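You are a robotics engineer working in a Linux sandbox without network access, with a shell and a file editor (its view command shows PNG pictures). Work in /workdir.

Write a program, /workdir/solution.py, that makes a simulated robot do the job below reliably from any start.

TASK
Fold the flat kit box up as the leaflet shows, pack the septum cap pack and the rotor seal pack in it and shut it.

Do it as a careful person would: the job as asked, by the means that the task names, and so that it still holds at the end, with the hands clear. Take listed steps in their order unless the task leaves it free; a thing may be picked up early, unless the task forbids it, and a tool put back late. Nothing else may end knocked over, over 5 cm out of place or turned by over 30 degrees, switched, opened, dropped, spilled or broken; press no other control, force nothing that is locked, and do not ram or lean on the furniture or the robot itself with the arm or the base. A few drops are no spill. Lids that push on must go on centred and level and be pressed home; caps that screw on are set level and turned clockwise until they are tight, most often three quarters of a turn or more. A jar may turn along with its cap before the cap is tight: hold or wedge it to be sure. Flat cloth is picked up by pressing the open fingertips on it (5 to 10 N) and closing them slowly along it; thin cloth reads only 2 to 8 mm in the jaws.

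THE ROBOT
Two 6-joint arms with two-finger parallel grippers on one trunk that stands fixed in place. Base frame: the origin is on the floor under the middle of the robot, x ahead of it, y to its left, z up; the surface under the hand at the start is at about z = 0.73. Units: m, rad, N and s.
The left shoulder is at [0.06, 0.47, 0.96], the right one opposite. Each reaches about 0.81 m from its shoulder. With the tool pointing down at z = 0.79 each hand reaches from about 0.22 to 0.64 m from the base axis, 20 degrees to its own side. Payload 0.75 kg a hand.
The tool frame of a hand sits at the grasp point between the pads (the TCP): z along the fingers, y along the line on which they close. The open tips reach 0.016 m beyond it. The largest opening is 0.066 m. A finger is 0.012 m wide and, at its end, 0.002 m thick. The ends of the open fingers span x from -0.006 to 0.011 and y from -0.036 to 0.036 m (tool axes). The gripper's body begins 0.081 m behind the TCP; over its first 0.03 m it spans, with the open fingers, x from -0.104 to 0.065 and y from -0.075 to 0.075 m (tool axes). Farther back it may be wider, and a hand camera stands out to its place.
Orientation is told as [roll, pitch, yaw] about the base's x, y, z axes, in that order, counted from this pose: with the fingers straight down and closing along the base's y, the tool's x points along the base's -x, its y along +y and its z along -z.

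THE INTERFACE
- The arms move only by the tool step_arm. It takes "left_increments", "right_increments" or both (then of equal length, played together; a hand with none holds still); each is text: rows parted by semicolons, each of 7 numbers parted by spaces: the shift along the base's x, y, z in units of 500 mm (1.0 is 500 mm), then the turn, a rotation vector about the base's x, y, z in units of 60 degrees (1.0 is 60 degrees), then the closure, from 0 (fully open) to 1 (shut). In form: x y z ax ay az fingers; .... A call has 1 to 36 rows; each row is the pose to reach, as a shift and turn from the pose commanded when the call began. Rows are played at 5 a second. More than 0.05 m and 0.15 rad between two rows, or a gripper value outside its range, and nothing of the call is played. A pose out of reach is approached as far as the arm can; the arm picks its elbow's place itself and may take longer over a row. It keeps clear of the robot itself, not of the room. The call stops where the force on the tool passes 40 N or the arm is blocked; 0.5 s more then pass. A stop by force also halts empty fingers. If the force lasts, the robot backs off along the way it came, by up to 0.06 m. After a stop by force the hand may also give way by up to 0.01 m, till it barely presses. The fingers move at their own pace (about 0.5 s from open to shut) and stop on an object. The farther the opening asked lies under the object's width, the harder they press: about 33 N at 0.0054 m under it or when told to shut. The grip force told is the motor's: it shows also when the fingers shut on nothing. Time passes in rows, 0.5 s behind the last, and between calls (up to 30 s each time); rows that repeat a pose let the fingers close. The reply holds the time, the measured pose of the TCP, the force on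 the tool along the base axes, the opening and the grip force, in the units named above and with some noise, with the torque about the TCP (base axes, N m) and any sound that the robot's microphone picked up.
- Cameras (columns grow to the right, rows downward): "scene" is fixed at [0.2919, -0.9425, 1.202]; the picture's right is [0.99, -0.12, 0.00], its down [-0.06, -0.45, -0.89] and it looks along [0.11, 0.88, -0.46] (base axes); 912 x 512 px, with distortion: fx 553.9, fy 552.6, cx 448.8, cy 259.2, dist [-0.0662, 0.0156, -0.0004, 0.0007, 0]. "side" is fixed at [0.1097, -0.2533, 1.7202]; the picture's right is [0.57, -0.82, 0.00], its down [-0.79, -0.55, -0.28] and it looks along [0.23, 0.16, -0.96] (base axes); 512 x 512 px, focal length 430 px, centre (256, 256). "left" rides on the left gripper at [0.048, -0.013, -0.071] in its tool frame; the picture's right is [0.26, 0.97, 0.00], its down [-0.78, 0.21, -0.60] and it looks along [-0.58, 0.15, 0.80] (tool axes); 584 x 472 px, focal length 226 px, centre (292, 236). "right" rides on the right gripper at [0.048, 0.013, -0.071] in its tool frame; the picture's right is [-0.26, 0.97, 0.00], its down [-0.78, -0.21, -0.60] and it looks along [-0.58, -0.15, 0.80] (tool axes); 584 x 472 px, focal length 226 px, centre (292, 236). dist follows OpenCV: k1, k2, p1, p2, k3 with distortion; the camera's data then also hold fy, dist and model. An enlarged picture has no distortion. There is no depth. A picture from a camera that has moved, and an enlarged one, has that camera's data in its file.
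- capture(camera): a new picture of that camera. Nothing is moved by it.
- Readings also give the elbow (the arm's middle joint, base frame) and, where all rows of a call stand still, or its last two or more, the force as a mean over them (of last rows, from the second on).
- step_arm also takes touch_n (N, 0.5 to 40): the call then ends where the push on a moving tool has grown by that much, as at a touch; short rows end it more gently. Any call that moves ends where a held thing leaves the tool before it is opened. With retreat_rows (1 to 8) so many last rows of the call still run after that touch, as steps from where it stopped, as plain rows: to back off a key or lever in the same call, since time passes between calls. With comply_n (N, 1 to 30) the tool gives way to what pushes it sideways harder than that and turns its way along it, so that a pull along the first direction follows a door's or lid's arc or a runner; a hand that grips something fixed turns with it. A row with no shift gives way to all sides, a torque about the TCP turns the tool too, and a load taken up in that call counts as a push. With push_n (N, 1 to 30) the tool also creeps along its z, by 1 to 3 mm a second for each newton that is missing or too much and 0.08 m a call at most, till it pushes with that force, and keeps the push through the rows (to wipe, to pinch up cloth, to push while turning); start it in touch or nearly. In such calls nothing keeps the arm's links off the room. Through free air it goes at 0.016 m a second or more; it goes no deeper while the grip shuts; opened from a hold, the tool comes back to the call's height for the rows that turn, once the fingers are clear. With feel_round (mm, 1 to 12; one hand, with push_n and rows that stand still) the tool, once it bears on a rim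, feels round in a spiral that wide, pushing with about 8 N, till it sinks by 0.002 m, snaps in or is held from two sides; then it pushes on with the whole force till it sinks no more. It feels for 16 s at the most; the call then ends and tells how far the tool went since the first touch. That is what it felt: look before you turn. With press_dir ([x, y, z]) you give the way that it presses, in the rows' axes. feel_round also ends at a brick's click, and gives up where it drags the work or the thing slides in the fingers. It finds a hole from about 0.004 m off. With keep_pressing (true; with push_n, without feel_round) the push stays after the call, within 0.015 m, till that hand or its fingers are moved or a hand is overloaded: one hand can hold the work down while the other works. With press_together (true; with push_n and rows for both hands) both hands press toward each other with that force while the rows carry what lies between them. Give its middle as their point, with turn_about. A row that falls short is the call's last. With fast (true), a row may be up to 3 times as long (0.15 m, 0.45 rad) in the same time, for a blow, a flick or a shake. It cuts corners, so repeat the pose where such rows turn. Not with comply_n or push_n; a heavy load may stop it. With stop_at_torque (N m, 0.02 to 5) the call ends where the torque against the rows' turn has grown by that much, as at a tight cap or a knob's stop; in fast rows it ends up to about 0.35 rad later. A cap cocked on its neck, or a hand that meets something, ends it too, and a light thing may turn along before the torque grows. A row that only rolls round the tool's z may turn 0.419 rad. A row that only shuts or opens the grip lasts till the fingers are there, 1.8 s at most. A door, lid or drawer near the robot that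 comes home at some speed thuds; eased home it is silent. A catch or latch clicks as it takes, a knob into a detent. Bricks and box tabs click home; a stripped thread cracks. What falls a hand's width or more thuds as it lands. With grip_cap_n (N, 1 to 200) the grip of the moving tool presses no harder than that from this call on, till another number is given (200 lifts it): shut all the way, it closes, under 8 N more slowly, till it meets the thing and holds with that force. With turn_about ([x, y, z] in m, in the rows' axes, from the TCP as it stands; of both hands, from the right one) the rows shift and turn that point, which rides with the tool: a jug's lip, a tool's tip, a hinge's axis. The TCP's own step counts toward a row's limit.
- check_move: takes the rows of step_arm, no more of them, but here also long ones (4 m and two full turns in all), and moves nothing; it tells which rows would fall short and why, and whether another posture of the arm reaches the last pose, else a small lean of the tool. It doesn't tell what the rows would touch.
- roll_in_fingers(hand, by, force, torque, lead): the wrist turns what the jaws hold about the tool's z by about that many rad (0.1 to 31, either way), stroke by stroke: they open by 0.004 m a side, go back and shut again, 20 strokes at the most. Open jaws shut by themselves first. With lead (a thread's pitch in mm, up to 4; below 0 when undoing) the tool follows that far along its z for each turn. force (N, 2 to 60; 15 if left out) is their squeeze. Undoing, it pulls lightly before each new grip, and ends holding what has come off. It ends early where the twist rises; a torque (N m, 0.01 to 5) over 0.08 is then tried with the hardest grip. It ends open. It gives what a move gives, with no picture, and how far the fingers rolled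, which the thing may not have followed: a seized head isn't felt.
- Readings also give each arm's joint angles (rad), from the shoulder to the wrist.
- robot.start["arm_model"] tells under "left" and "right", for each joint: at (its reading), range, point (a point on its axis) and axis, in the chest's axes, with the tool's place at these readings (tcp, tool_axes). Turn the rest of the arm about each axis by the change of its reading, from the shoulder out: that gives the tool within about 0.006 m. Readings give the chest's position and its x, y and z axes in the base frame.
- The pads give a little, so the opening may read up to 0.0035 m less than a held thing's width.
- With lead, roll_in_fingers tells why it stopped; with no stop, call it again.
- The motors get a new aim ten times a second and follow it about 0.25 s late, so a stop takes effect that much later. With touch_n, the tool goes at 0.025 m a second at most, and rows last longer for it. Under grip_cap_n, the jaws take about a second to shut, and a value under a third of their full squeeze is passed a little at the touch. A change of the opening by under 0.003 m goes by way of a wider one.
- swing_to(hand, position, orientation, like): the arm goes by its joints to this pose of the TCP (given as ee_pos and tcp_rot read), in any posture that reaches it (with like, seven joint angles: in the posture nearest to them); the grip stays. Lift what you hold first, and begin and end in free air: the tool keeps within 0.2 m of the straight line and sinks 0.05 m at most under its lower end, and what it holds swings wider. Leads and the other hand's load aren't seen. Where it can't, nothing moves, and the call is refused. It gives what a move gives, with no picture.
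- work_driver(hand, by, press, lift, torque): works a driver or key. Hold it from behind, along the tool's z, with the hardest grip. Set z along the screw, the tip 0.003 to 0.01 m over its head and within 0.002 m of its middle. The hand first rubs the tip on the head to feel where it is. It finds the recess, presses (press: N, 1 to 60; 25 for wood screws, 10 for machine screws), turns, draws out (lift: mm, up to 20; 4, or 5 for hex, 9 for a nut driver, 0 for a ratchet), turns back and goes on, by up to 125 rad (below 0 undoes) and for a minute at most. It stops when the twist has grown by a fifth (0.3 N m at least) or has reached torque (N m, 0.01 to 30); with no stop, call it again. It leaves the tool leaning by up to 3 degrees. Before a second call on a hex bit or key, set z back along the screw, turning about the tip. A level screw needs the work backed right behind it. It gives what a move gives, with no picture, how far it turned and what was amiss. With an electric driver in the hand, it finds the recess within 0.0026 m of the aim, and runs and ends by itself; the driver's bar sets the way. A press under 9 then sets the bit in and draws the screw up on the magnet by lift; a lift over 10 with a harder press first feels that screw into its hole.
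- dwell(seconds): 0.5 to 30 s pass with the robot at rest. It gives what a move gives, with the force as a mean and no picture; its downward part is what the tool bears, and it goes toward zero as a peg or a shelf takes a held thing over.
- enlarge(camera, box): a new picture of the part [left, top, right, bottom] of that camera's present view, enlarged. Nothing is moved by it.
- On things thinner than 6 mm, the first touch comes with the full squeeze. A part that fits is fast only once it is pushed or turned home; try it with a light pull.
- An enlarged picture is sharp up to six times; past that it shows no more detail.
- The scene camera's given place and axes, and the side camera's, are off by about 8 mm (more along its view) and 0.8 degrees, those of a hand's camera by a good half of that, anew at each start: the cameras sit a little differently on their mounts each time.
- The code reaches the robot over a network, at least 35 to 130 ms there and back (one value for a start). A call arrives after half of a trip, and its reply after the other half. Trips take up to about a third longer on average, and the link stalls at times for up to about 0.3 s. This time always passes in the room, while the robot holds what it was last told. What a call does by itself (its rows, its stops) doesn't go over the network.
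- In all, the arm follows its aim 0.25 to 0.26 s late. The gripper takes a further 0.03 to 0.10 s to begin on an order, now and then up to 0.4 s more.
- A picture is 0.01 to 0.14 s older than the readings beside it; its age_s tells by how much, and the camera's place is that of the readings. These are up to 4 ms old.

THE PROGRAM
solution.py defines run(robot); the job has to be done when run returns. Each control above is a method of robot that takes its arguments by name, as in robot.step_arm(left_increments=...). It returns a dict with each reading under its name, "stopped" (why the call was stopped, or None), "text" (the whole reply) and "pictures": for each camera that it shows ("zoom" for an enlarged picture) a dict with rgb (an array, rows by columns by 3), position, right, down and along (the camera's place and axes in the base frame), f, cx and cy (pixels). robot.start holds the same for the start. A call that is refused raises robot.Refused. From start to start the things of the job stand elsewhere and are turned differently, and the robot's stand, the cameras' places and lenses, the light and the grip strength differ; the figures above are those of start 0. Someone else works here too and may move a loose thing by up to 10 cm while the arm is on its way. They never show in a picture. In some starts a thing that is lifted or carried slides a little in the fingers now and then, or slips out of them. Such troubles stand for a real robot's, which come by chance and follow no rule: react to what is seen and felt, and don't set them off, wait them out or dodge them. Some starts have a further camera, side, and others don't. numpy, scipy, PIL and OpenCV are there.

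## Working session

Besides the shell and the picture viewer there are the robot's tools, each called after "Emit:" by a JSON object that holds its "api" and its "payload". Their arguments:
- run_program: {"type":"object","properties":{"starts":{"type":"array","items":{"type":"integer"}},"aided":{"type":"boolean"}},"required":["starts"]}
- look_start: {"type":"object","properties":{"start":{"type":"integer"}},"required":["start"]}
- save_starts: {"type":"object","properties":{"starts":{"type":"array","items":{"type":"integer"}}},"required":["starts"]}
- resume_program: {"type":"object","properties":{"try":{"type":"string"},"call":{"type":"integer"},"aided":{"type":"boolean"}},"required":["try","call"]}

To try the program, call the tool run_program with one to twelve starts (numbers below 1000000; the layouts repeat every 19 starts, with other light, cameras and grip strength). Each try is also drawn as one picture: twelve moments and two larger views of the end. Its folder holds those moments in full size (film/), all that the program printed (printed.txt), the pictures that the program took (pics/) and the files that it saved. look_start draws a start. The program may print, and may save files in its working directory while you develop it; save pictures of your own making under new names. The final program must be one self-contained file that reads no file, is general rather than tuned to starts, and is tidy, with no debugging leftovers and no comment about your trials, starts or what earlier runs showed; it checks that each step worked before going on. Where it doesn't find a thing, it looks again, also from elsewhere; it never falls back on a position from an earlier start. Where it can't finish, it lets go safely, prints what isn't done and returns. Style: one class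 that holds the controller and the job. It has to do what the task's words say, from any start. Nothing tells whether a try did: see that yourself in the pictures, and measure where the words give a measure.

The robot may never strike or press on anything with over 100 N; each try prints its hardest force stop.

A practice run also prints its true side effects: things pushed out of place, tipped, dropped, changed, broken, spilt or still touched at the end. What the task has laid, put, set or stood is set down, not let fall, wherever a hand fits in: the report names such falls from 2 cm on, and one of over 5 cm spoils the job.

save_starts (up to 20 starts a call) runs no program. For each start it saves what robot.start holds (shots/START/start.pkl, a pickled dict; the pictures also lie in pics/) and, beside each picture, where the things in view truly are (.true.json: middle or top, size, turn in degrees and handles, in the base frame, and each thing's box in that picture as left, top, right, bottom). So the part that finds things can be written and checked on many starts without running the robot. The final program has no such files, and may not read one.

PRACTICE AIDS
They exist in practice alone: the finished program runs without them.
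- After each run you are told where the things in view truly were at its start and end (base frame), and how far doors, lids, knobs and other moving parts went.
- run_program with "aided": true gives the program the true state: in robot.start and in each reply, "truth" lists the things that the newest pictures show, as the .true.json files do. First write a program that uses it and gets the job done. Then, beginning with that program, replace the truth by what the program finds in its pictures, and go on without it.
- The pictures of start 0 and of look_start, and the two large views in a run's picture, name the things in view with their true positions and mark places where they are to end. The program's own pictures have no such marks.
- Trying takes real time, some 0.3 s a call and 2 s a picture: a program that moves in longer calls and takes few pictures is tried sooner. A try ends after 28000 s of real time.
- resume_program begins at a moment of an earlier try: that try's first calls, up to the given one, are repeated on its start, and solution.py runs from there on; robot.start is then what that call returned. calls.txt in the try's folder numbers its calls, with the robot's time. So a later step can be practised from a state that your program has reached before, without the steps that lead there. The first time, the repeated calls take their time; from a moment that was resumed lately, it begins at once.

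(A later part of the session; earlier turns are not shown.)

```bash
cd /workdir; cat src/steps.py
```

```text
    # ------------------------------------------------------------------ moving things about

    def slide_box(self, goal, left_spot, right_spot, left_leans=(25, 32, 40, 46)):
        """Draws the box to the goal with both hands pressed on it."""
        goal = np.array(goal, float)
        if np.hypot(*(goal - self.box)[:2]) < 9 and abs(goal[2] - self.box[2]) < 3.5:
            return
        for hand, spot, leans in (("left", left_spot, left_leans),
                                  ("right", right_spot, (25, 15, 32, 5, 40))):
            keys = [(frame, z) for frame in (self.box, goal) for z in (CARD, 90)]
            at = self.leaning(hand, lambda frame, z, lean: self.pad(
                hand, 0, spot, z, gap=20, lean=lean, frame=frame), keys, leans)
            self.travel(hand, at(self.box, CARD + 3))
            self.move(hand, dict(at(self.box, CARD), speed=30), dict(force=[0, 0, -9]))
        frames = between([self.box * [1, 1, 6], goal * [1, 1, 6]], 12)[1:]
        self.play({hand: [carried(self.aim[hand], self.box, frame / [1, 1, 6])
                          for frame in frames] + [dict(rows=2)] for hand in HANDS})
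        ends = {hand: self.aim[hand]["p"] for hand in HANDS}
        for _ in range(3):
            short = {hand: (ends[hand] - self.tip(hand)[0]) * [1, 1, 0] for hand in HANDS}
            if max(map(np.linalg.norm, short.values())) < 4:
                break
            self.play({hand: [dict(p=self.aim[hand]["p"] + short[hand], speed=40)]
                       for hand in HANDS})
        eased = {hand: self.aim[hand]["p"] + self.miss(hand) * [1, 1, 0] for hand in HANDS}
        self.play({hand: [dict(p=p, rows=2), dict(force=np.zeros(6)), dict(p=p + 90 * UP)]
                   for hand, p in eased.items()})
        self.box = goal
        self.look()

    def grasps(self, name):
        """Ways in which the left hand can take a pack across its width, upright ones first."""
        for lean in (0, 10, 20):
            for half_turn in (0, 180):
                R = yawed(self.packs[name][2] + half_turn) @ about_y(-np.radians(lean)) @ TOOL_DOWN
                way = dict(p=np.r_[self.packs[name][:2], 6], R=R, gap=OPEN)
                if all(self.reaches("left", dict(way, p=way["p"] + z * UP)) for z in (0, 70)):
                    yield way

    def draw_nearer(self, name):
        """Draws a pack toward the left shoulder with the fingertips pressed on its top."""
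        x, y, _ = self.packs[name]
        away = np.array([x, y]) - SHOULDER["left"][:2]
        frame = np.array([x, y, np.degrees(np.arctan2(away[1], away[0])) + 90])
        at = self.leaning("left", partial(self.pad, "left", gap=20, frame=frame),
                          [(0, 0, 20), (0, 0, 70)], (15, 25, 33, 40, 47))
        top, distance = PACKS[name][2], np.linalg.norm(away) - 545
        self.travel("left", at(0, 0, top + 3), 70)
        self.move("left", at(0, 0, top, speed=30), at(0, 0, top, push=7),
                  at(0, max(distance, 30), top, push=7, speed=60), dict(rows=2))
        eased = self.aim["left"]["p"] + self.miss("left") * [1, 1, 0]
        self.move("left", dict(p=eased, rows=2), dict(force=np.zeros(6)), dict(p=eased + 50 * UP))

    def carry(self, name, goals, floor, clearance):
        """Picks a pack up and sets it down at the first of the goals that the hand reaches."""
        frame, width = self.packs[name], PACKS[name][1]
        lift = clearance * UP
        for goal, take in ((goal, take) for goal in goals for take in self.grasps(name)):
            put = carried(dict(take, p=take["p"] + floor * UP), frame, goal)
            if all(self.reaches("left", dict(put, p=put["p"] + up)) for up in (0, lift)):
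                break
        else:
            return self.draw_nearer(name)
        self.travel("left", take, 70)
        self.move("left", dict(take, speed=40), dict(gap=0, rows=3), grip_cap_n=15)
        if abs(self.width("left") - width) > 6:
            self.move("left", dict(gap=OPEN, rows=2), dict(p=take["p"] + 60 * UP), grip_cap_n=200)
            return
        over = dict(put, p=put["p"] + (clearance - floor) * UP, gap=0)
        if self.move("left", *self.route("left", over, over["p"][2])):
            self.trim("left")
            self.move("left", dict(rows=1), dict(p=put["p"] + 8 * UP, speed=60),
                      dict(p=put["p"] - UP, speed=25), dict(rows=1))
        self.move("left", dict(gap=width + 9, rows=3),
                  dict(p=np.r_[self.aim["left"]["p"][:2], 80], speed=100), grip_cap_n=200)

    def out_of_the_way(self, name, frame, margin=0):
        length, width, _ = np.array(PACKS[name]) / 2 + margin
        corners = placed(frame, [(x, y, 0) for x in (length, -length) for y in (width, -width)])
        return all(y > np.interp(x, (375, 385, 430, 440, 500, 510), (190, 155, 155, 128, 128, 70))
                   for x, y, _ in corners)

    def put_aside(self, name):
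        other = next(frame for key, frame in self.packs.items() if key != name)
        spots = [np.array([x, y, yaw], float) for x in range(470, 600, 10)
                 for y in range(110, 190, 10) for yaw in (0, -35, 90, 180, 145, -90)]
        spots = [spot for spot in spots if self.out_of_the_way(name, spot, 4)
                 and np.hypot(*(spot - other)[:2]) > 100]
        spots.sort(key=lambda spot: np.hypot(*(spot[:2] - SHOULDER["left"][:2])))
        self.carry(name, spots, 0, 32)

    # ------------------------------------------------------------------ folding

    def across(self, hand, panel, u, z, gap, roll, **options):
        """A pad pose u beyond the panel's hinge, with the jaws closing across that hinge."""
        _, hinge, outward, _ = PANELS[panel]
        azimuth = np.degrees(np.arctan2(outward[1], outward[0]))
        return self.pad(hand, *(np.array(hinge) + np.array(outward) * u), z, azimuth, gap,
                        roll=roll, **options)

    def crease(self, hand, panel, attempt):
        """Gives a flat panel its first bend. The inner finger presses on the card behind the
        hinge, the outer one squeezes the panel's edge, and the hand rolls over the inner one."""
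        width, press, top = WIDTH[panel], 18, 46
        gap = min(OPEN, width + 22)
        inner = width + 3.5 - gap
        at = self.leaning(hand, partial(self.across, hand, panel, finger=-1),
                          [(inner, CARD, gap, -4), (inner, CARD, gap - 12, 38)], range(0, 35, 5))
        skim = (-1.5, -2.2, -1.0)[attempt % 3]      # the outer finger just clears the table
        self.travel(hand, at(inner, CARD + 1, gap, skim))
        self.move(hand, at(inner, CARD, gap, skim, speed=30),
                  at(inner, CARD, gap, skim, push=press))
        for _ in range(4):
            gap -= GAP_STEP
            self.move(hand, at(inner, CARD, gap + 1, skim, order=gap, push=press), dict(rows=1))
            if self.grip(hand) > 5:
                break
        if self.grip(hand) > 5:
            out = at(1, 0, 0, 0)["p"] - at(0, 0, 0, 0)["p"]
            edge = (self.tip(hand)[0] - at(0, 0, 0, 0)["p"]) @ out + self.width(hand) / 2
            self.roll_up(hand, at, width, edge - width - 1, gap, press, top, attempt)
        self.move(hand, dict(gap=OPEN, force=np.zeros(6), rows=3),
                  dict(p=self.aim[hand]["p"] + 30 * UP), grip_cap_n=200)

    def roll_up(self, hand, at, width, hinge, gap, press, top, attempt):
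        span = gap + 1.5
        ways = [dict(at(hinge + width - span, CARD, span, -4.2, order=gap), force=[0, 0, -press]),
                dict(rows=2)]
        for angle in (0.5, 0.5, 0.5, 3, 6, 10, 14, 18, 23, 28, 34, 40, top, top):
            if angle in (6, 23) or len(ways) == 2:
                gap -= GAP_STEP
            u, z = free_edge(width, angle)
            span = gap + 2.5
            roll = np.degrees(np.arcsin((z - CARD) / span))
            ways.append(at(hinge + u - span * cos(roll), CARD + 1.5 * sin(roll), span, roll,
                           order=gap, push=press))
        self.move(hand, *ways)

    def turn_over(self, hand, panel, start, top, roll=-5, leans=(14, 8, 20, 26, 0)):
        """The outer finger carries a creased panel's edge up, then pushes its face over."""
        width = WIDTH[panel]
        radius = width - 14
        u, z = free_edge(width, start)
        bite = min(z, 14)                           # how far the fingertip is below the edge
        angles = np.linspace(90, top, 8) if top > 90 else []
        arc = [(*free_edge(radius, a), np.interp(a, (80, 135), (OPEN, 32))) for a in angles]
        at = self.leaning(hand, partial(self.across, hand, panel, roll=roll, finger=1),
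                          [(u + 5, 0, OPEN), (u + 5, 70, OPEN)] + arc, leans)
        self.travel(hand, at(u + 5, z - bite + 3, OPEN))
        bias, table = self.bias[hand], 0
        if bite < 14:
            self.move(hand, at(u + 5, 0, OPEN, push=3, speed=20), dict(rows=1))
            table = self.miss(hand)[2] + 0.5
        ways = [at(u + 4, z - bite + table, OPEN),
                at(u - 1, z - bite + table, OPEN, pull=-4, rows=4)]
        for angle in range(int(start) + 4, 58, 4):
            u, z = free_edge(width, angle)
            ways.append(at(u - 1, z - bite + table, OPEN, push=-1,
                           pull=-np.interp(angle, (20, 55), (4, 2))))
        for key, angle in zip(arc, angles):
            spring = 0.75 * angle / radius
            ways.append(at(*key, pull=-spring * sin(angle), push=-spring * cos(angle), speed=60))
        self.move(hand, *ways, dict(rows=1))
        if arc:
            self.insist(hand)
        self.bias[hand] = bias
        clear, z = (22, radius) if arc else (width + 5, z - bite)
        self.move(hand, *[at(*key, speed=100) for key in arc[-2::-1]],
                  at(clear, z, OPEN, speed=100), at(clear, 70, OPEN))

    def fold_side(self, panel, attempt):
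        self.focus = -20
        self.slide_box((355, -70, 0) if panel == "far side" else (402, -70, -5), 140, -170)
        if self.fold[panel] < 5:
            self.stand_aside("left")
            return self.crease("right", panel, attempt)
        self.hold("left", -18 * PANELS[panel][2][0], 55)
        self.turn_over("right", panel, self.fold[panel], 138)

    def fold_ear(self, panel, attempt):
        """Pinches an ear from above and twists it in about its hinge."""
        sx, sy = np.sign(PANELS[panel][1])
        hand, radius = ("left", 34) if sy > 0 else ("right", 30)
        self.focus = sy * 60
        self.slide_box((338, -40, 0), 110, -130)
        self.hold("right" if sy > 0 else "left", 0, -100 * sy)

        def at(angle, gap=0, out=0, z=30):
            heading = self.box[2] + sy * 90 + sx * sy * angle + (180 if sx > 0 else 0)
            spot = (sx * (81.5 + out - radius * sin(angle)), sy * (68.2 + radius * cos(angle)), z)
            return dict(p=placed(self.box, spot), R=yawed(heading) @ TOOL_DOWN, gap=gap)

        start, out = max(self.fold[panel], 0), 38 * cos(self.fold[PANELS[panel][0]])
        gap = 50 if start < 75 else 30
        self.travel(hand, at(start, gap, out))
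        self.move(hand, at(start, gap, out), dict(at(start, 0, out), rows=2),
                  dict(at(start), rows=2))
        if self.width(hand) > 0.3:
            end = 152 + 3 * attempt
            self.move(hand, *[at(angle) for angle in np.linspace(start, end, 22)], dict(rows=2))
            self.move(hand, *[at(angle) for angle in np.linspace(end, 88, 10)])
        self.move(hand, dict(gap=30, rows=2), dict(p=self.aim[hand]["p"] + 55 * UP, speed=100))

    def fold_front(self, attempt):
        """Scoops the front wall up by the inner wall, then backs it with one finger while the
        other rolls the inner wall over the ears and squeezes its tabs home."""
        self.focus = 110
        self.slide_box((338, -40, 0), 110, -130)
        self.hold("right", 0, -100)
        raised, bent = self.fold["front wall"], self.fold["wall top"] + self.fold["inner wall"]
        if raised + bent < 5:
            return self.crease("left", "inner wall", attempt)
        if raised + bent < 19:
            return self.turn_over("left", "inner wall", raised + bent, 55, leans=(0, 10, 20))

        def at(y, z, roll, gap, lean):
            return self.pad("left", 0, y, z, -90, gap, 1, roll, lean)

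        def on_inner_wall(front, bend, radius):
            legs = ((48.2, front), (6.5, front + bend / 2), (radius, front + bend),
                    (CARD / 2, front + bend - 90))
            return [71.6, CARD / 2] + sum(np.array([cos(a), sin(a)]) * size for size, a in legs)

        def under_edge(front, bend):
            if front + bend >= 80:
                return on_inner_wall(front, bend, 31.7) + [1.2, -0.9]
            edge = on_inner_wall(front, bend, 46.7)
            bite = min(edge[1] - 6, 15)
            return edge + [1.5 - 0.15 * bite, -bite]

        def astride(bend, radius, z, lean):
            spot = on_inner_wall(91, bend, radius)
            dy, dz = spot - [72.5, z]
            return (*spot, np.degrees(np.arctan2(dz, -dy)), np.hypot(dy, dz), lean)

        keys = [(*under_edge(raised, bent) + [14, 0], 25, 0, 0)]
        for front, bend in np.linspace((raised, bent), (80, max(bent, 65)), 7):
            keys.append((*under_edge(front, bend), np.interp(front, (0, 60), (25, 40)),
                         np.interp(front, (25, 70), (0, 60)), 0))
        keys.append(astride(80, 32, 28, 0))
        self.travel("left", at(*keys[0]))
        bias = self.bias["left"]
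        self.move("left", *[at(*key) for key in between(keys, 8)], dict(rows=1))
        self.insist("left")
        for key in (astride(110, 29, 27, 0), astride(140, 27, 24, 8), astride(165, 26, 22, 15),
                    (65.5, 22, 0, 4, 15)):
            keys = [keys[-1], key]
            self.move("left", *[at(*key) for key in between(keys, 5)[1:]], dict(rows=2))
            self.insist("left")
        self.bias["left"] = bias
        self.move("left", at(53, 22, 0, 30, 15), dict(rows=2), at(53, 90, 0, 30, 15))

    def fold_on_lid(self, panel, attempt):
        """Lays a wing or the flap right over onto the lid, so that it springs back to upright."""
        self.focus = -200
        self.slide_box((392 if panel == "near wing" else 362, 40, 0), 0, -170, (15, 20, 10))
        if self.fold[panel] < 5:
            self.stand_aside("left")
            return self.crease("right", panel, attempt)
        self.hold("left", -25 * PANELS[panel][2][0], -143, (34,))
        self.turn_over("right", panel, self.fold[panel], 172,
                       *((-18, (0, 10)) if panel == "flap" else ()))

    def on_lid(self, back, lid, distance):
        """y and z of the point on the lid's outer face at this distance from its hinge."""
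        legs = ((47.8, back), (distance, back + lid), (CARD / 2, back + lid - 90))
        return [-71.7, CARD / 2] + sum(np.array([-cos(a), sin(a)]) * size for size, a in legs)

    def behind_lid(self, y, z, lean, **options):
        """The way that puts the front corners of the right fingertips at y, z."""
        way = self.pad("right", 0, y, z, gap=40, lean=lean, **options)
        return dict(way, p=placed(self.box, [0, y, z]) + 6 * way["R"][:, 0])

    def tip_lid_up(self, attempt):
        """Creases the lid's hinge by swinging the lid up on its near wing."""
        def at(angle, gap):
            y, z = self.on_lid(0, angle, 92) + 24 * np.array([sin(angle), cos(angle)])
            return self.pad("right", -76, y, z, gap=gap, lean=30 - angle)

        start, top = max(self.fold["lid"], 0), 58 + 4 * attempt
        self.travel("right", at(start, 36))
        self.move("right", at(start, 36), dict(gap=0, rows=3))
        self.move("right", *[at(angle, 0) for angle in np.linspace(start, top, 12)], dict(rows=1))
        self.move("right", *[at(angle, 0) for angle in np.linspace(top, 24, 7)],
                  dict(gap=36, rows=2), dict(p=at(24, 0)["p"] + 60 * UP))

    def fork_back_up(self):
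        """Takes the lid's end between the open jaws and swings the back wall upright with it."""
        def at(back, lid, distance, gap, clear=0):
            slope = back + lid
            y, z = self.on_lid(back, lid, distance) - clear * np.array([sin(slope), cos(slope)])
            return self.pad("right", 20, y, max(z, 10), -90, gap, 1, np.clip(slope - 96, -63, 5),
                            speed=90)

        back, lid = self.fold["back wall"], self.fold["lid"]
        self.travel("right", at(back, lid, 150, OPEN, 10), 130)
        bias = self.bias["right"]
        keys = between([(back, lid), (back + 10, 22), (93, 14)], 6)
        self.move("right", at(back, lid, 150, OPEN, 10), at(back, lid, 70, OPEN, 6),
                  *[at(*key, 70, 50) for key in keys], dict(rows=1))
        self.insist("right")
        self.bias["right"] = bias
        self.move("right", *[at(*key, 70, 50) for key in between([(93, 14), (44, 20)], 7)],
                  at(44, 20, 70, OPEN, 10), at(44, 20, 160, OPEN, 10))

    def raise_back(self, attempt):
        self.focus = -200
        if self.fold["back wall"] + self.fold["lid"] < 8:
            self.slide_box((380, 40, 0), 0, -170, (15, 20, 10))
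        wall = self.leaning("left", partial(self.pad, "left", -35, 68.4, azimuth=90, gap=36),
                            [(30,), (90,)], (0, 10, 20))
        self.travel("left", wall(30))
        self.move("left", wall(30), dict(gap=0, rows=3), dict(force=[0, 0, -10]))
        if self.fold["back wall"] + self.fold["lid"] < 13:
            self.tip_lid_up(attempt)
        else:
            self.fork_back_up()
        self.move("left", dict(force=np.zeros(6)), dict(gap=36, rows=2), wall(90))

    def pack(self, name):
        self.focus = 0
        x, y, _ = placed(self.box, [PACK_PLACE[name], -2, 0])
        self.carry(name, [np.array([x, y, self.box[2] + yaw]) for yaw in (-90, 90)], CARD, 62)

    def shut(self, attempt):
        """Sweeps the lid over and down against the left fingertips, which stand before the box."""
        self.focus = 0
        self.hold("left", 0, 80, (40,), z=0, force=12)
        back, lid, lag = self.fold["back wall"], self.fold["lid"], 2 * attempt
        path = [(back, lid), (80, 40), (88, 55), (86 - lag, 68), (85 - lag, 77), (86 - lag, 83),
                (91, 92)]
        keys = [self.on_lid(*key, 45) for key in between([k for k in path if k[1] >= lid], 7)]
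        self.travel("right", self.behind_lid(-235, 70, 45), 190)
        bias = self.bias["right"]
        self.move("right", self.behind_lid(*keys[0] - [25, 5], 45),
                  *[self.behind_lid(*key, 45, speed=50) for key in keys], dict(rows=1))
        self.insist("right")
        self.move("right", dict(force=[0, 0, -8]), dict(rows=3))
        self.bias["right"] = bias
        self.move("right", dict(force=np.zeros(6), rows=3), self.behind_lid(-40, 70, 45, speed=30),
                  self.behind_lid(-150, 100, 45))
        self.stand_aside("left")

    # ------------------------------------------------------------------ the job

    def packed(self, name):
        x, y, yaw = self.packs[name]
        x, y, _ = yawed(-self.box[2]) @ [x - self.box[0], y - self.box[1], 0]
        return abs(x - PACK_PLACE[name]) < 14 and abs(y) < 20

    def steps(self):
        """What has to be done, in order: its name, its check and one try at it."""
        fold = self.fold
        for name in PACKS:
            yield (f"move the {name} out of the way",
                   lambda: self.out_of_the_way(name, self.packs[name]),
                   lambda attempt: self.put_aside(name))
        for panel in ("far side", "near side"):
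            yield f"fold the {panel} up", lambda: fold[panel] > 58, partial(self.fold_side, panel)
        for panel in ("far back ear", "near back ear", "far front ear", "near front ear"):
            yield f"fold the {panel} in", lambda: fold[panel] > 62, partial(self.fold_ear, panel)
        yield ("roll the front wall over and lock it",
               lambda: fold["front wall"] > 82 and fold["wall top"] + fold["inner wall"] > 168,
               self.fold_front)
        for panel in ("far wing", "near wing", "flap"):
            yield f"fold the {panel} up", lambda: fold[panel] > 84, partial(self.fold_on_lid, panel)
        yield "raise the back wall", lambda: fold["back wall"] > 35, self.raise_back
        for name in PACKS:
            yield f"pack the {name}", lambda: self.packed(name), lambda attempt: self.pack(name)
        yield "shut the lid", lambda: fold["back wall"] + fold["lid"] > 174, self.shut

    def recover(self):
        """Opens the jaws, lifts both hands and has the robot put them at known poses."""
        for hand in HANDS:
            self.settle(hand, self.width(hand))
            self.bias[hand] = np.zeros(6)
            self.holding.pop(hand, None)
            gap = min(OPEN, self.width(hand) + 15)
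            for rise in (0, 0.08, 0.08):
                self.reading = self.robot.step_arm(grip_cap_n=200, **{
                    f"{hand}_increments": ";".join(f"0 0 {rise * part} 0 0 0 {1 - gap / OPEN}"
                                                   for part in (0.5, 1, 1))})
            self.swing(hand, dict(p=np.array([330, SIDE[hand] * 300, 200.0]), R=TOOL_DOWN, gap=gap))

    def swing(self, hand, way):
        p, R = forward(hand, self.solve(hand, way))
        self.reading = self.robot.swing_to(
            hand=hand, position=list((p - R @ TIP + TABLE) / 1000),
            orientation=list(Rotation.from_matrix(R @ TOOL_DOWN).as_euler("xyz")))
        self.sent[hand], self.aim[hand] = (p - R @ TIP, R), dict(way, force=np.zeros(6))

    def work_at(self, done, action, tries=8):
        for attempt in range(tries):
            if done():
                break
            try:
                action(attempt)
            except RuntimeError:
                self.recover()
            self.look()
        return done()
```

```bash
cd /workdir; cat dev/aid.py; cat dev/loc.py dev/t1.py dev/t2.py dev/t3.py
```

```text
# development harness: the job class with truth in place of vision, plus logs and recorded pictures
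import numpy as np,pickle,cv2,traceback,os,sys
sys.path.insert(0,'/workdir/dev')
np.set_printoptions(precision=1,suppress=True,linewidth=200)
SRC=os.environ.get('SRC') or ('src' if os.path.isdir('src') else '/workdir/src')
def load(parts=('head','arms','steps')):
    g={}; exec(compile('\n'.join(open(f'{SRC}/{p}.py').read() for p in parts),'core','exec'),g); return g
globals().update({k:v for k,v in load().items() if k[:2]!='__'})
import box as OB, lib as OL
TN={n:n.replace('far','left').replace('near','right').replace('wing','lid wing').replace('flap','lid flap') for n in PANELS if n!='floor'}
OLD={n:k for n,t in TN.items() for k,v in OB.TRUE.items() if v==t}
PIV=dict(front=(0,71.6),top=(0,119.8),inner=(0,126.3),back=(0,-71.7),lid=(0,-119.5),side=(81.5,0),bear=(106.2,-68.2),fear=(106.2,68.2),wing=(76.8,-186.4),flap=(0,-252.4))
SHORT={n:''.join(w[0] for w in n.split()) for n in PANELS}; SHORT.update({'flap':'flap','lid':'lid','front wall':'front','back wall':'back','wall top':'top','inner wall':'in'})
def truth_pose(N):
    A={OLD[n]:N[t]['now'] for n,t in TN.items() if t in N}; F=OB.frames(A); a=[]; b=[]
    for k,v in OB.TRUE.items():
        ch=[]; p=OB.PAN[k][0]
        while p!='base': ch.append(p); p=OB.PAN[p][0]
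        if v in N and all(c in A for c in ch):
            p=PIV[k.strip('+-')]; a.append(complex(*(F[k]@[p[0]*(-1 if k[-1]=='-' else 1),p[1],1.5,1])[:2])); b.append(complex(*N[v]['pivot'][:2])*1000)
    t=N['flat kit box']; a=np.array(a+[0]); b=np.array(b+[complex(*t['centre'][:2])*1000])
    r=np.sum((b-b.mean())*np.conj(a-a.mean()))+1e4*np.exp(1j*np.radians(t['yaw']-180)); r/=abs(r); o=b.mean()-r*a.mean()
    return np.array([o.real,o.imag,np.degrees(np.angle(r))])
class Spy:
    def __init__(s,rb,job): s._rb=rb; s._job=job; s.start=rb.start; s.Refused=rb.Refused
    def __getattr__(s,k):
        f=getattr(s._rb,k)
        def g(**kw): r=f(**kw); s._job.heard(k,kw,r); return r
        return g
class Aided(KitBoxJob):
    local=False; record=True; variant={}
    def __init__(s,robot,logf=None):
        s.T={}; s.n=0; s.shown={}; s.logf=logf or open('log.txt','a'); s.tracef=open('trace.txt','w'); s.looks=[]; s.raw=robot; s.tag=''; s.t=0; s.fresh={}
        s.local=hasattr(robot,'snap'); s.note(robot.start)
        super().__init__(Spy(robot,s))
    def log(s,*a): print(*a,file=s.logf,flush=True); print('#',*a,file=s.tracef,flush=True)
    def note(s,r):
        for t in r.get('truth') or []: s.T[t['name'].replace('flat kit box ','')]=s.fresh[t['name'].replace('flat kit box ','')]=t
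    def angles(s): return {n:s.T[t]['now'] for n,t in TN.items() if t in s.T}
    def changed(s,key):
        P=s.shown.setdefault(key,{}); C={k:v for k,v in s.angles().items() if abs(v-P.get(k,0))>1.5}; P.update(C); return ' '.join(f'{SHORT[k]}={v:.0f}' for k,v in C.items())
    def heard(s,k,kw,r):
        s.n+=1; s.note(r); s.t=r.get('time_s',s.t)
        tx=' | '.join(l for l in r.get('text','').split('\n') if l and not l.startswith(('time_s','left_','right_','chest','left joints','right joints','stops so far')))
        if tx and k not in('capture','enlarge'): s.log('   TEXT',s.n,tx[:150])
    def play(s,paths,**o):
        who=[f.name for f in traceback.extract_stack() if f.filename=='core' and f.name not in('move','play','work_at','<lambda>')][-2:]
        try: return super().play(paths,**o)
        finally:
            R=yawed(s.box[2]); t=s.T.get('flat kit box'); L=f"{s.n} {'/'.join(who)}"
            for h in paths: L+=f" {h[0]} at{(R.T@(s.aim[h]['p']-[*s.box[:2],0])).round().astype(int)} e{(R.T@s.miss(h)).round().astype(int)} dR{np.degrees(R.T@rotation_vector(s.tip(h)[1]@s.aim[h]['R'].T)).round(1)} F{np.linalg.norm(s.reading[h+'_contact_force']):.0f} w{s.width(h):.1f}/{s.aim[h]['gap']:.1f} g{s.grip(h):.0f}"
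            if t: L+=f" box{(R.T@(np.array(t['centre'])*1000-[*s.box[:2],732])).round().astype(int)}"+(f" tilt{t['tilt']}" if t['tilt'] else '')
            print(L.replace('[ ','[').replace('  ',' '),s.changed('trace'),file=s.tracef,flush=True)
            if s.local and who and s.raw.want(who): s.raw.snap(f'{s.n} {who[-1]}',(placed(s.box,s.raw.centre)+TABLE)/1000,**s.raw.view)
    def zoom(s,cam,pic,P):
        u=OL.proj(pic,(P+TABLE)/1000); d=((P+TABLE)/1000-pic['position'])@pic['along']; u=u[d>.04]; H,W=pic['rgb'].shape[:2]
        a=np.clip(u.min(0),0,[W-20,H-20]); b=np.clip(u.max(0),a+20,[W,H]); return s.robot.enlarge(camera=cam,box=[*map(float,a),*map(float,b)])['pictures']['zoom']
    def keep(s,pics,tag):
        for p in pics.values(): p['rgb']=cv2.imencode('.png',p['rgb'])[1]
        s.looks.append(dict(tag=tag,n=s.n,pics=pics,reading={k:v for k,v in s.reading.items() if k not in('pictures','truth')},errors=dict(s.errors),box=s.box.copy(),fold=dict(s.fold),packs=dict(s.packs),T=dict(s.fresh),holding=dict(s.holding)))
        pickle.dump(s.looks,open('looks.pkl','wb'))
    def truth(s):
        s.box=truth_pose(s.fresh if 'flat kit box' in s.fresh else s.T); s.fold.update(s.angles())
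        for n in PACKS:
            if n in s.T: s.packs[n]=np.array([*np.array(s.T[n]['centre'][:2])*1000,s.T[n]['yaw']])
    def position(s):
        ways={}
        for h in HANDS:
            if h in s.holding: continue
            y=max(s.focus,60) if h=='left' else min(s.focus,-20) if s.fold['back wall']<8 else -200
            if len(s.holding): y=max(y,90) if h=='left' else min(y,-40)
            ways[h]=s.route(h,s.hover(h,y),90)
        if ways: s.play(ways)
    def look(s):
        s.position(); pics={}; s.fresh={}
        if s.local: s.robot.capture(camera='scene')
        else:
            if 'side' in s.raw.start.get('pictures',{}): s.robot.capture(camera='side')
            if s.record:
                for h in HANDS: pics[h]=dict(s.robot.capture(camera=h)['pictures'][h])
                pics['scene']=dict(s.zoom('scene',s.raw.start['pictures']['scene'],placed(s.box,[(x,y,z) for x in(-150,170) for y in(-310,230) for z in(0,60)]+[(0,-150,190)])))
            else: s.robot.capture(camera='scene')
        s.truth(); s.log(f'{s.n} t={s.t:.0f} {s.tag}:',s.changed('look'),s.box.round())
        if pics: s.keep(pics,s.tag)
    def survey(s):
        s.truth()
        for h in HANDS: s.swing(h,dict(p=np.array([330,SIDE[h]*300,220.]),R=TOOL_DOWN,gap=s.aim[h]['gap']))
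        if not s.local: s.calibrate()
        s.tag='survey'; s.look()
    def calibrate(s):
        import ctl as OC
        pose=np.r_[s.box[:2]/1000,np.radians(s.box[2])]; SC=np.r_[[1]*6,[1000]*3,[1]*3,[1000]*3,1,1]
        for h in('right','left'):
            sg=SIDE[h]; y0=-70 if h=='right' else 110; obs=[]; th=np.zeros(17)
            for x,y,z,tl,az,ro in [(0,0,150,10,50,0),(-30,0,110,15,0,60),(40,20,90,25,60,120),(20,-50,80,25,130,70),(-40,-10,70,20,90,-20),(60,-20,70,30,80,-60),(-60,0,60,10,20,30),(30,0,60,30,20,80)]:
                w=dict(p=placed(s.box,[x,y0-sg*y,z]),R=OC.aim(tl,-sg*az,-sg*ro),gap=OPEN); d=(SHOULDER[h]-w['p'])*[1,1,0]; d*=10/np.linalg.norm(d)
                for i in range(30):
                    if s.reaches(h,w): break
                    w['p']=w['p']+(d if np.hypot(*(w['p']-SHOULDER[h])[:2])>480 else [8,0,4])
                else: continue
                s.move(h,*s.route(h,w,55)); s.fresh={}; pic=s.robot.capture(camera=h)['pictures'][h]; p,R=s.tcp(h); d=dict(h=h,q=s.joints(h),p=(p+TABLE)/1000,R=R,c=pic['position'])
                x0=OC.campred(d,th); x,A,I=OB.fitcam(OB.moved(pic,x0),pose,*((.004,.02) if len(obs)>3 else (.012,.07)))
                d['x']=np.r_[x0[:3]+x[:3],OL.vr(OL.rv(x[3:])@OL.rv(x0[3:]))]; d['L']=np.linalg.cholesky(np.linalg.inv(np.linalg.inv(A)+np.diag([.0005**2]*3+[.002**2]*3))).T
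                obs.append(d); qd=s.solve(h,s.aim[h])
                th=least_squares(lambda th:np.concatenate([d['L']@(OC.campred(d,th)-d['x']) for d in obs]+[th/OC.SIGC]),th,x_scale=OC.SIGC,loss='soft_l1',f_scale=2).x
                s.errors[h]=th*SC; s.aim[h]['p'],s.aim[h]['R']=forward(h,qd,s.errors[h]); s.keep({h:dict(pic)},'calib')
            s.move(h,*s.route(h,dict(p=np.array([330,sg*300,220.]),R=TOOL_DOWN,gap=OPEN),90)); s.log(h,len(obs),(th*1000).round().astype(int))
    def recover(s):
        s.log('   FAIL',traceback.format_exc().strip().split('\n')[-1][:100],[f.name for f in traceback.extract_tb(sys.exc_info()[2])][1:]); super().recover()
    def job(s,first='',last=None,tries=8,go_on=False):
        s.survey(); on=not first
        for name,done,act in s.steps():
            on=on or first in name
            if on:
                s.tag=name
                if not s.work_at(done,act,tries if 'shut' not in name else 2):
                    s.log('NOT DONE',name)
                    if not go_on: return
            if last and last in name: return
        s.log('ALL DONE')
from aid import *
import sim
def local(pose,rest={},packs=None,want=lambda w:False,centre=(0,0,40),**view):
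    os.makedirs('/workdir/tmp/dry',exist_ok=True); os.chdir('/workdir/tmp/dry')
    r=sim.Sim(pose=(pose[0]/1000,pose[1]/1000,np.radians(pose[2])),rest={OLD[k]:v for k,v in rest.items()},packs=packs); r.want=want; r.view=view; r.centre=centre
    def swing_to(hand,position,orientation):
        i=list(sim.SH).index(hand); R=sim.rpy2R(orientation); g=r.aim.copy(); g[i*7:i*7+6]=sim.ik(hand,np.array(position),R); r.cmd[hand]=(np.array(position),R); r.run(1.5,g); r.run(.5); r.calls+=1; return r.out()
    r.swing_to=swing_to
    return r,Aided(r,sys.stdout)
from loc import *
r,s=local((373,-91,16),packs=((.35,.176,-1.1),(.47,.15,.3)))
try: s.job(tries=4)
finally: r.finish()
from loc import *
F={'far side':89,'near side':89,'front wall':90,'wall top':90,'inner wall':90,'far front ear':90,'near front ear':90,'far back ear':83,'near back ear':83,'far wing':96,'near wing':93,'flap':93}
r,s=local((380,40,0),F,packs=((.49,.18,-1.5),(.57,.17,-1.5)),want=lambda w:w[-1] in('tip_lid_up','fork_back_up','shut'),centre=(0,-100,90),az=0,el=10,half=.28)
try: s.job('raise',tries=3)
finally: r.finish(5)
from ctl import *
acc={}
for n in range(19):
    T={}
    for c in('side','scene'):
        for t in json.load(open(f'/workdir/shots/{n}/pics/000_{c}.true.json'))['things']: T[t['name'].replace('flat kit box ','')]=t
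    x=truepose(T)
    for k,v in TRUE.items():
        if v in T: acc.setdefault(k,[]).append([*(Z(x[2]).T@(np.array(T[v]['pivot'])-[x[0],x[1],0]))[:2],*(Z(x[2]).T@(np.array(T[v]['centre'])-[x[0],x[1],0]))[:2]])
print({k:list(map(float,(np.mean(v,0)*1000).round(1))) for k,v in acc.items()})
```

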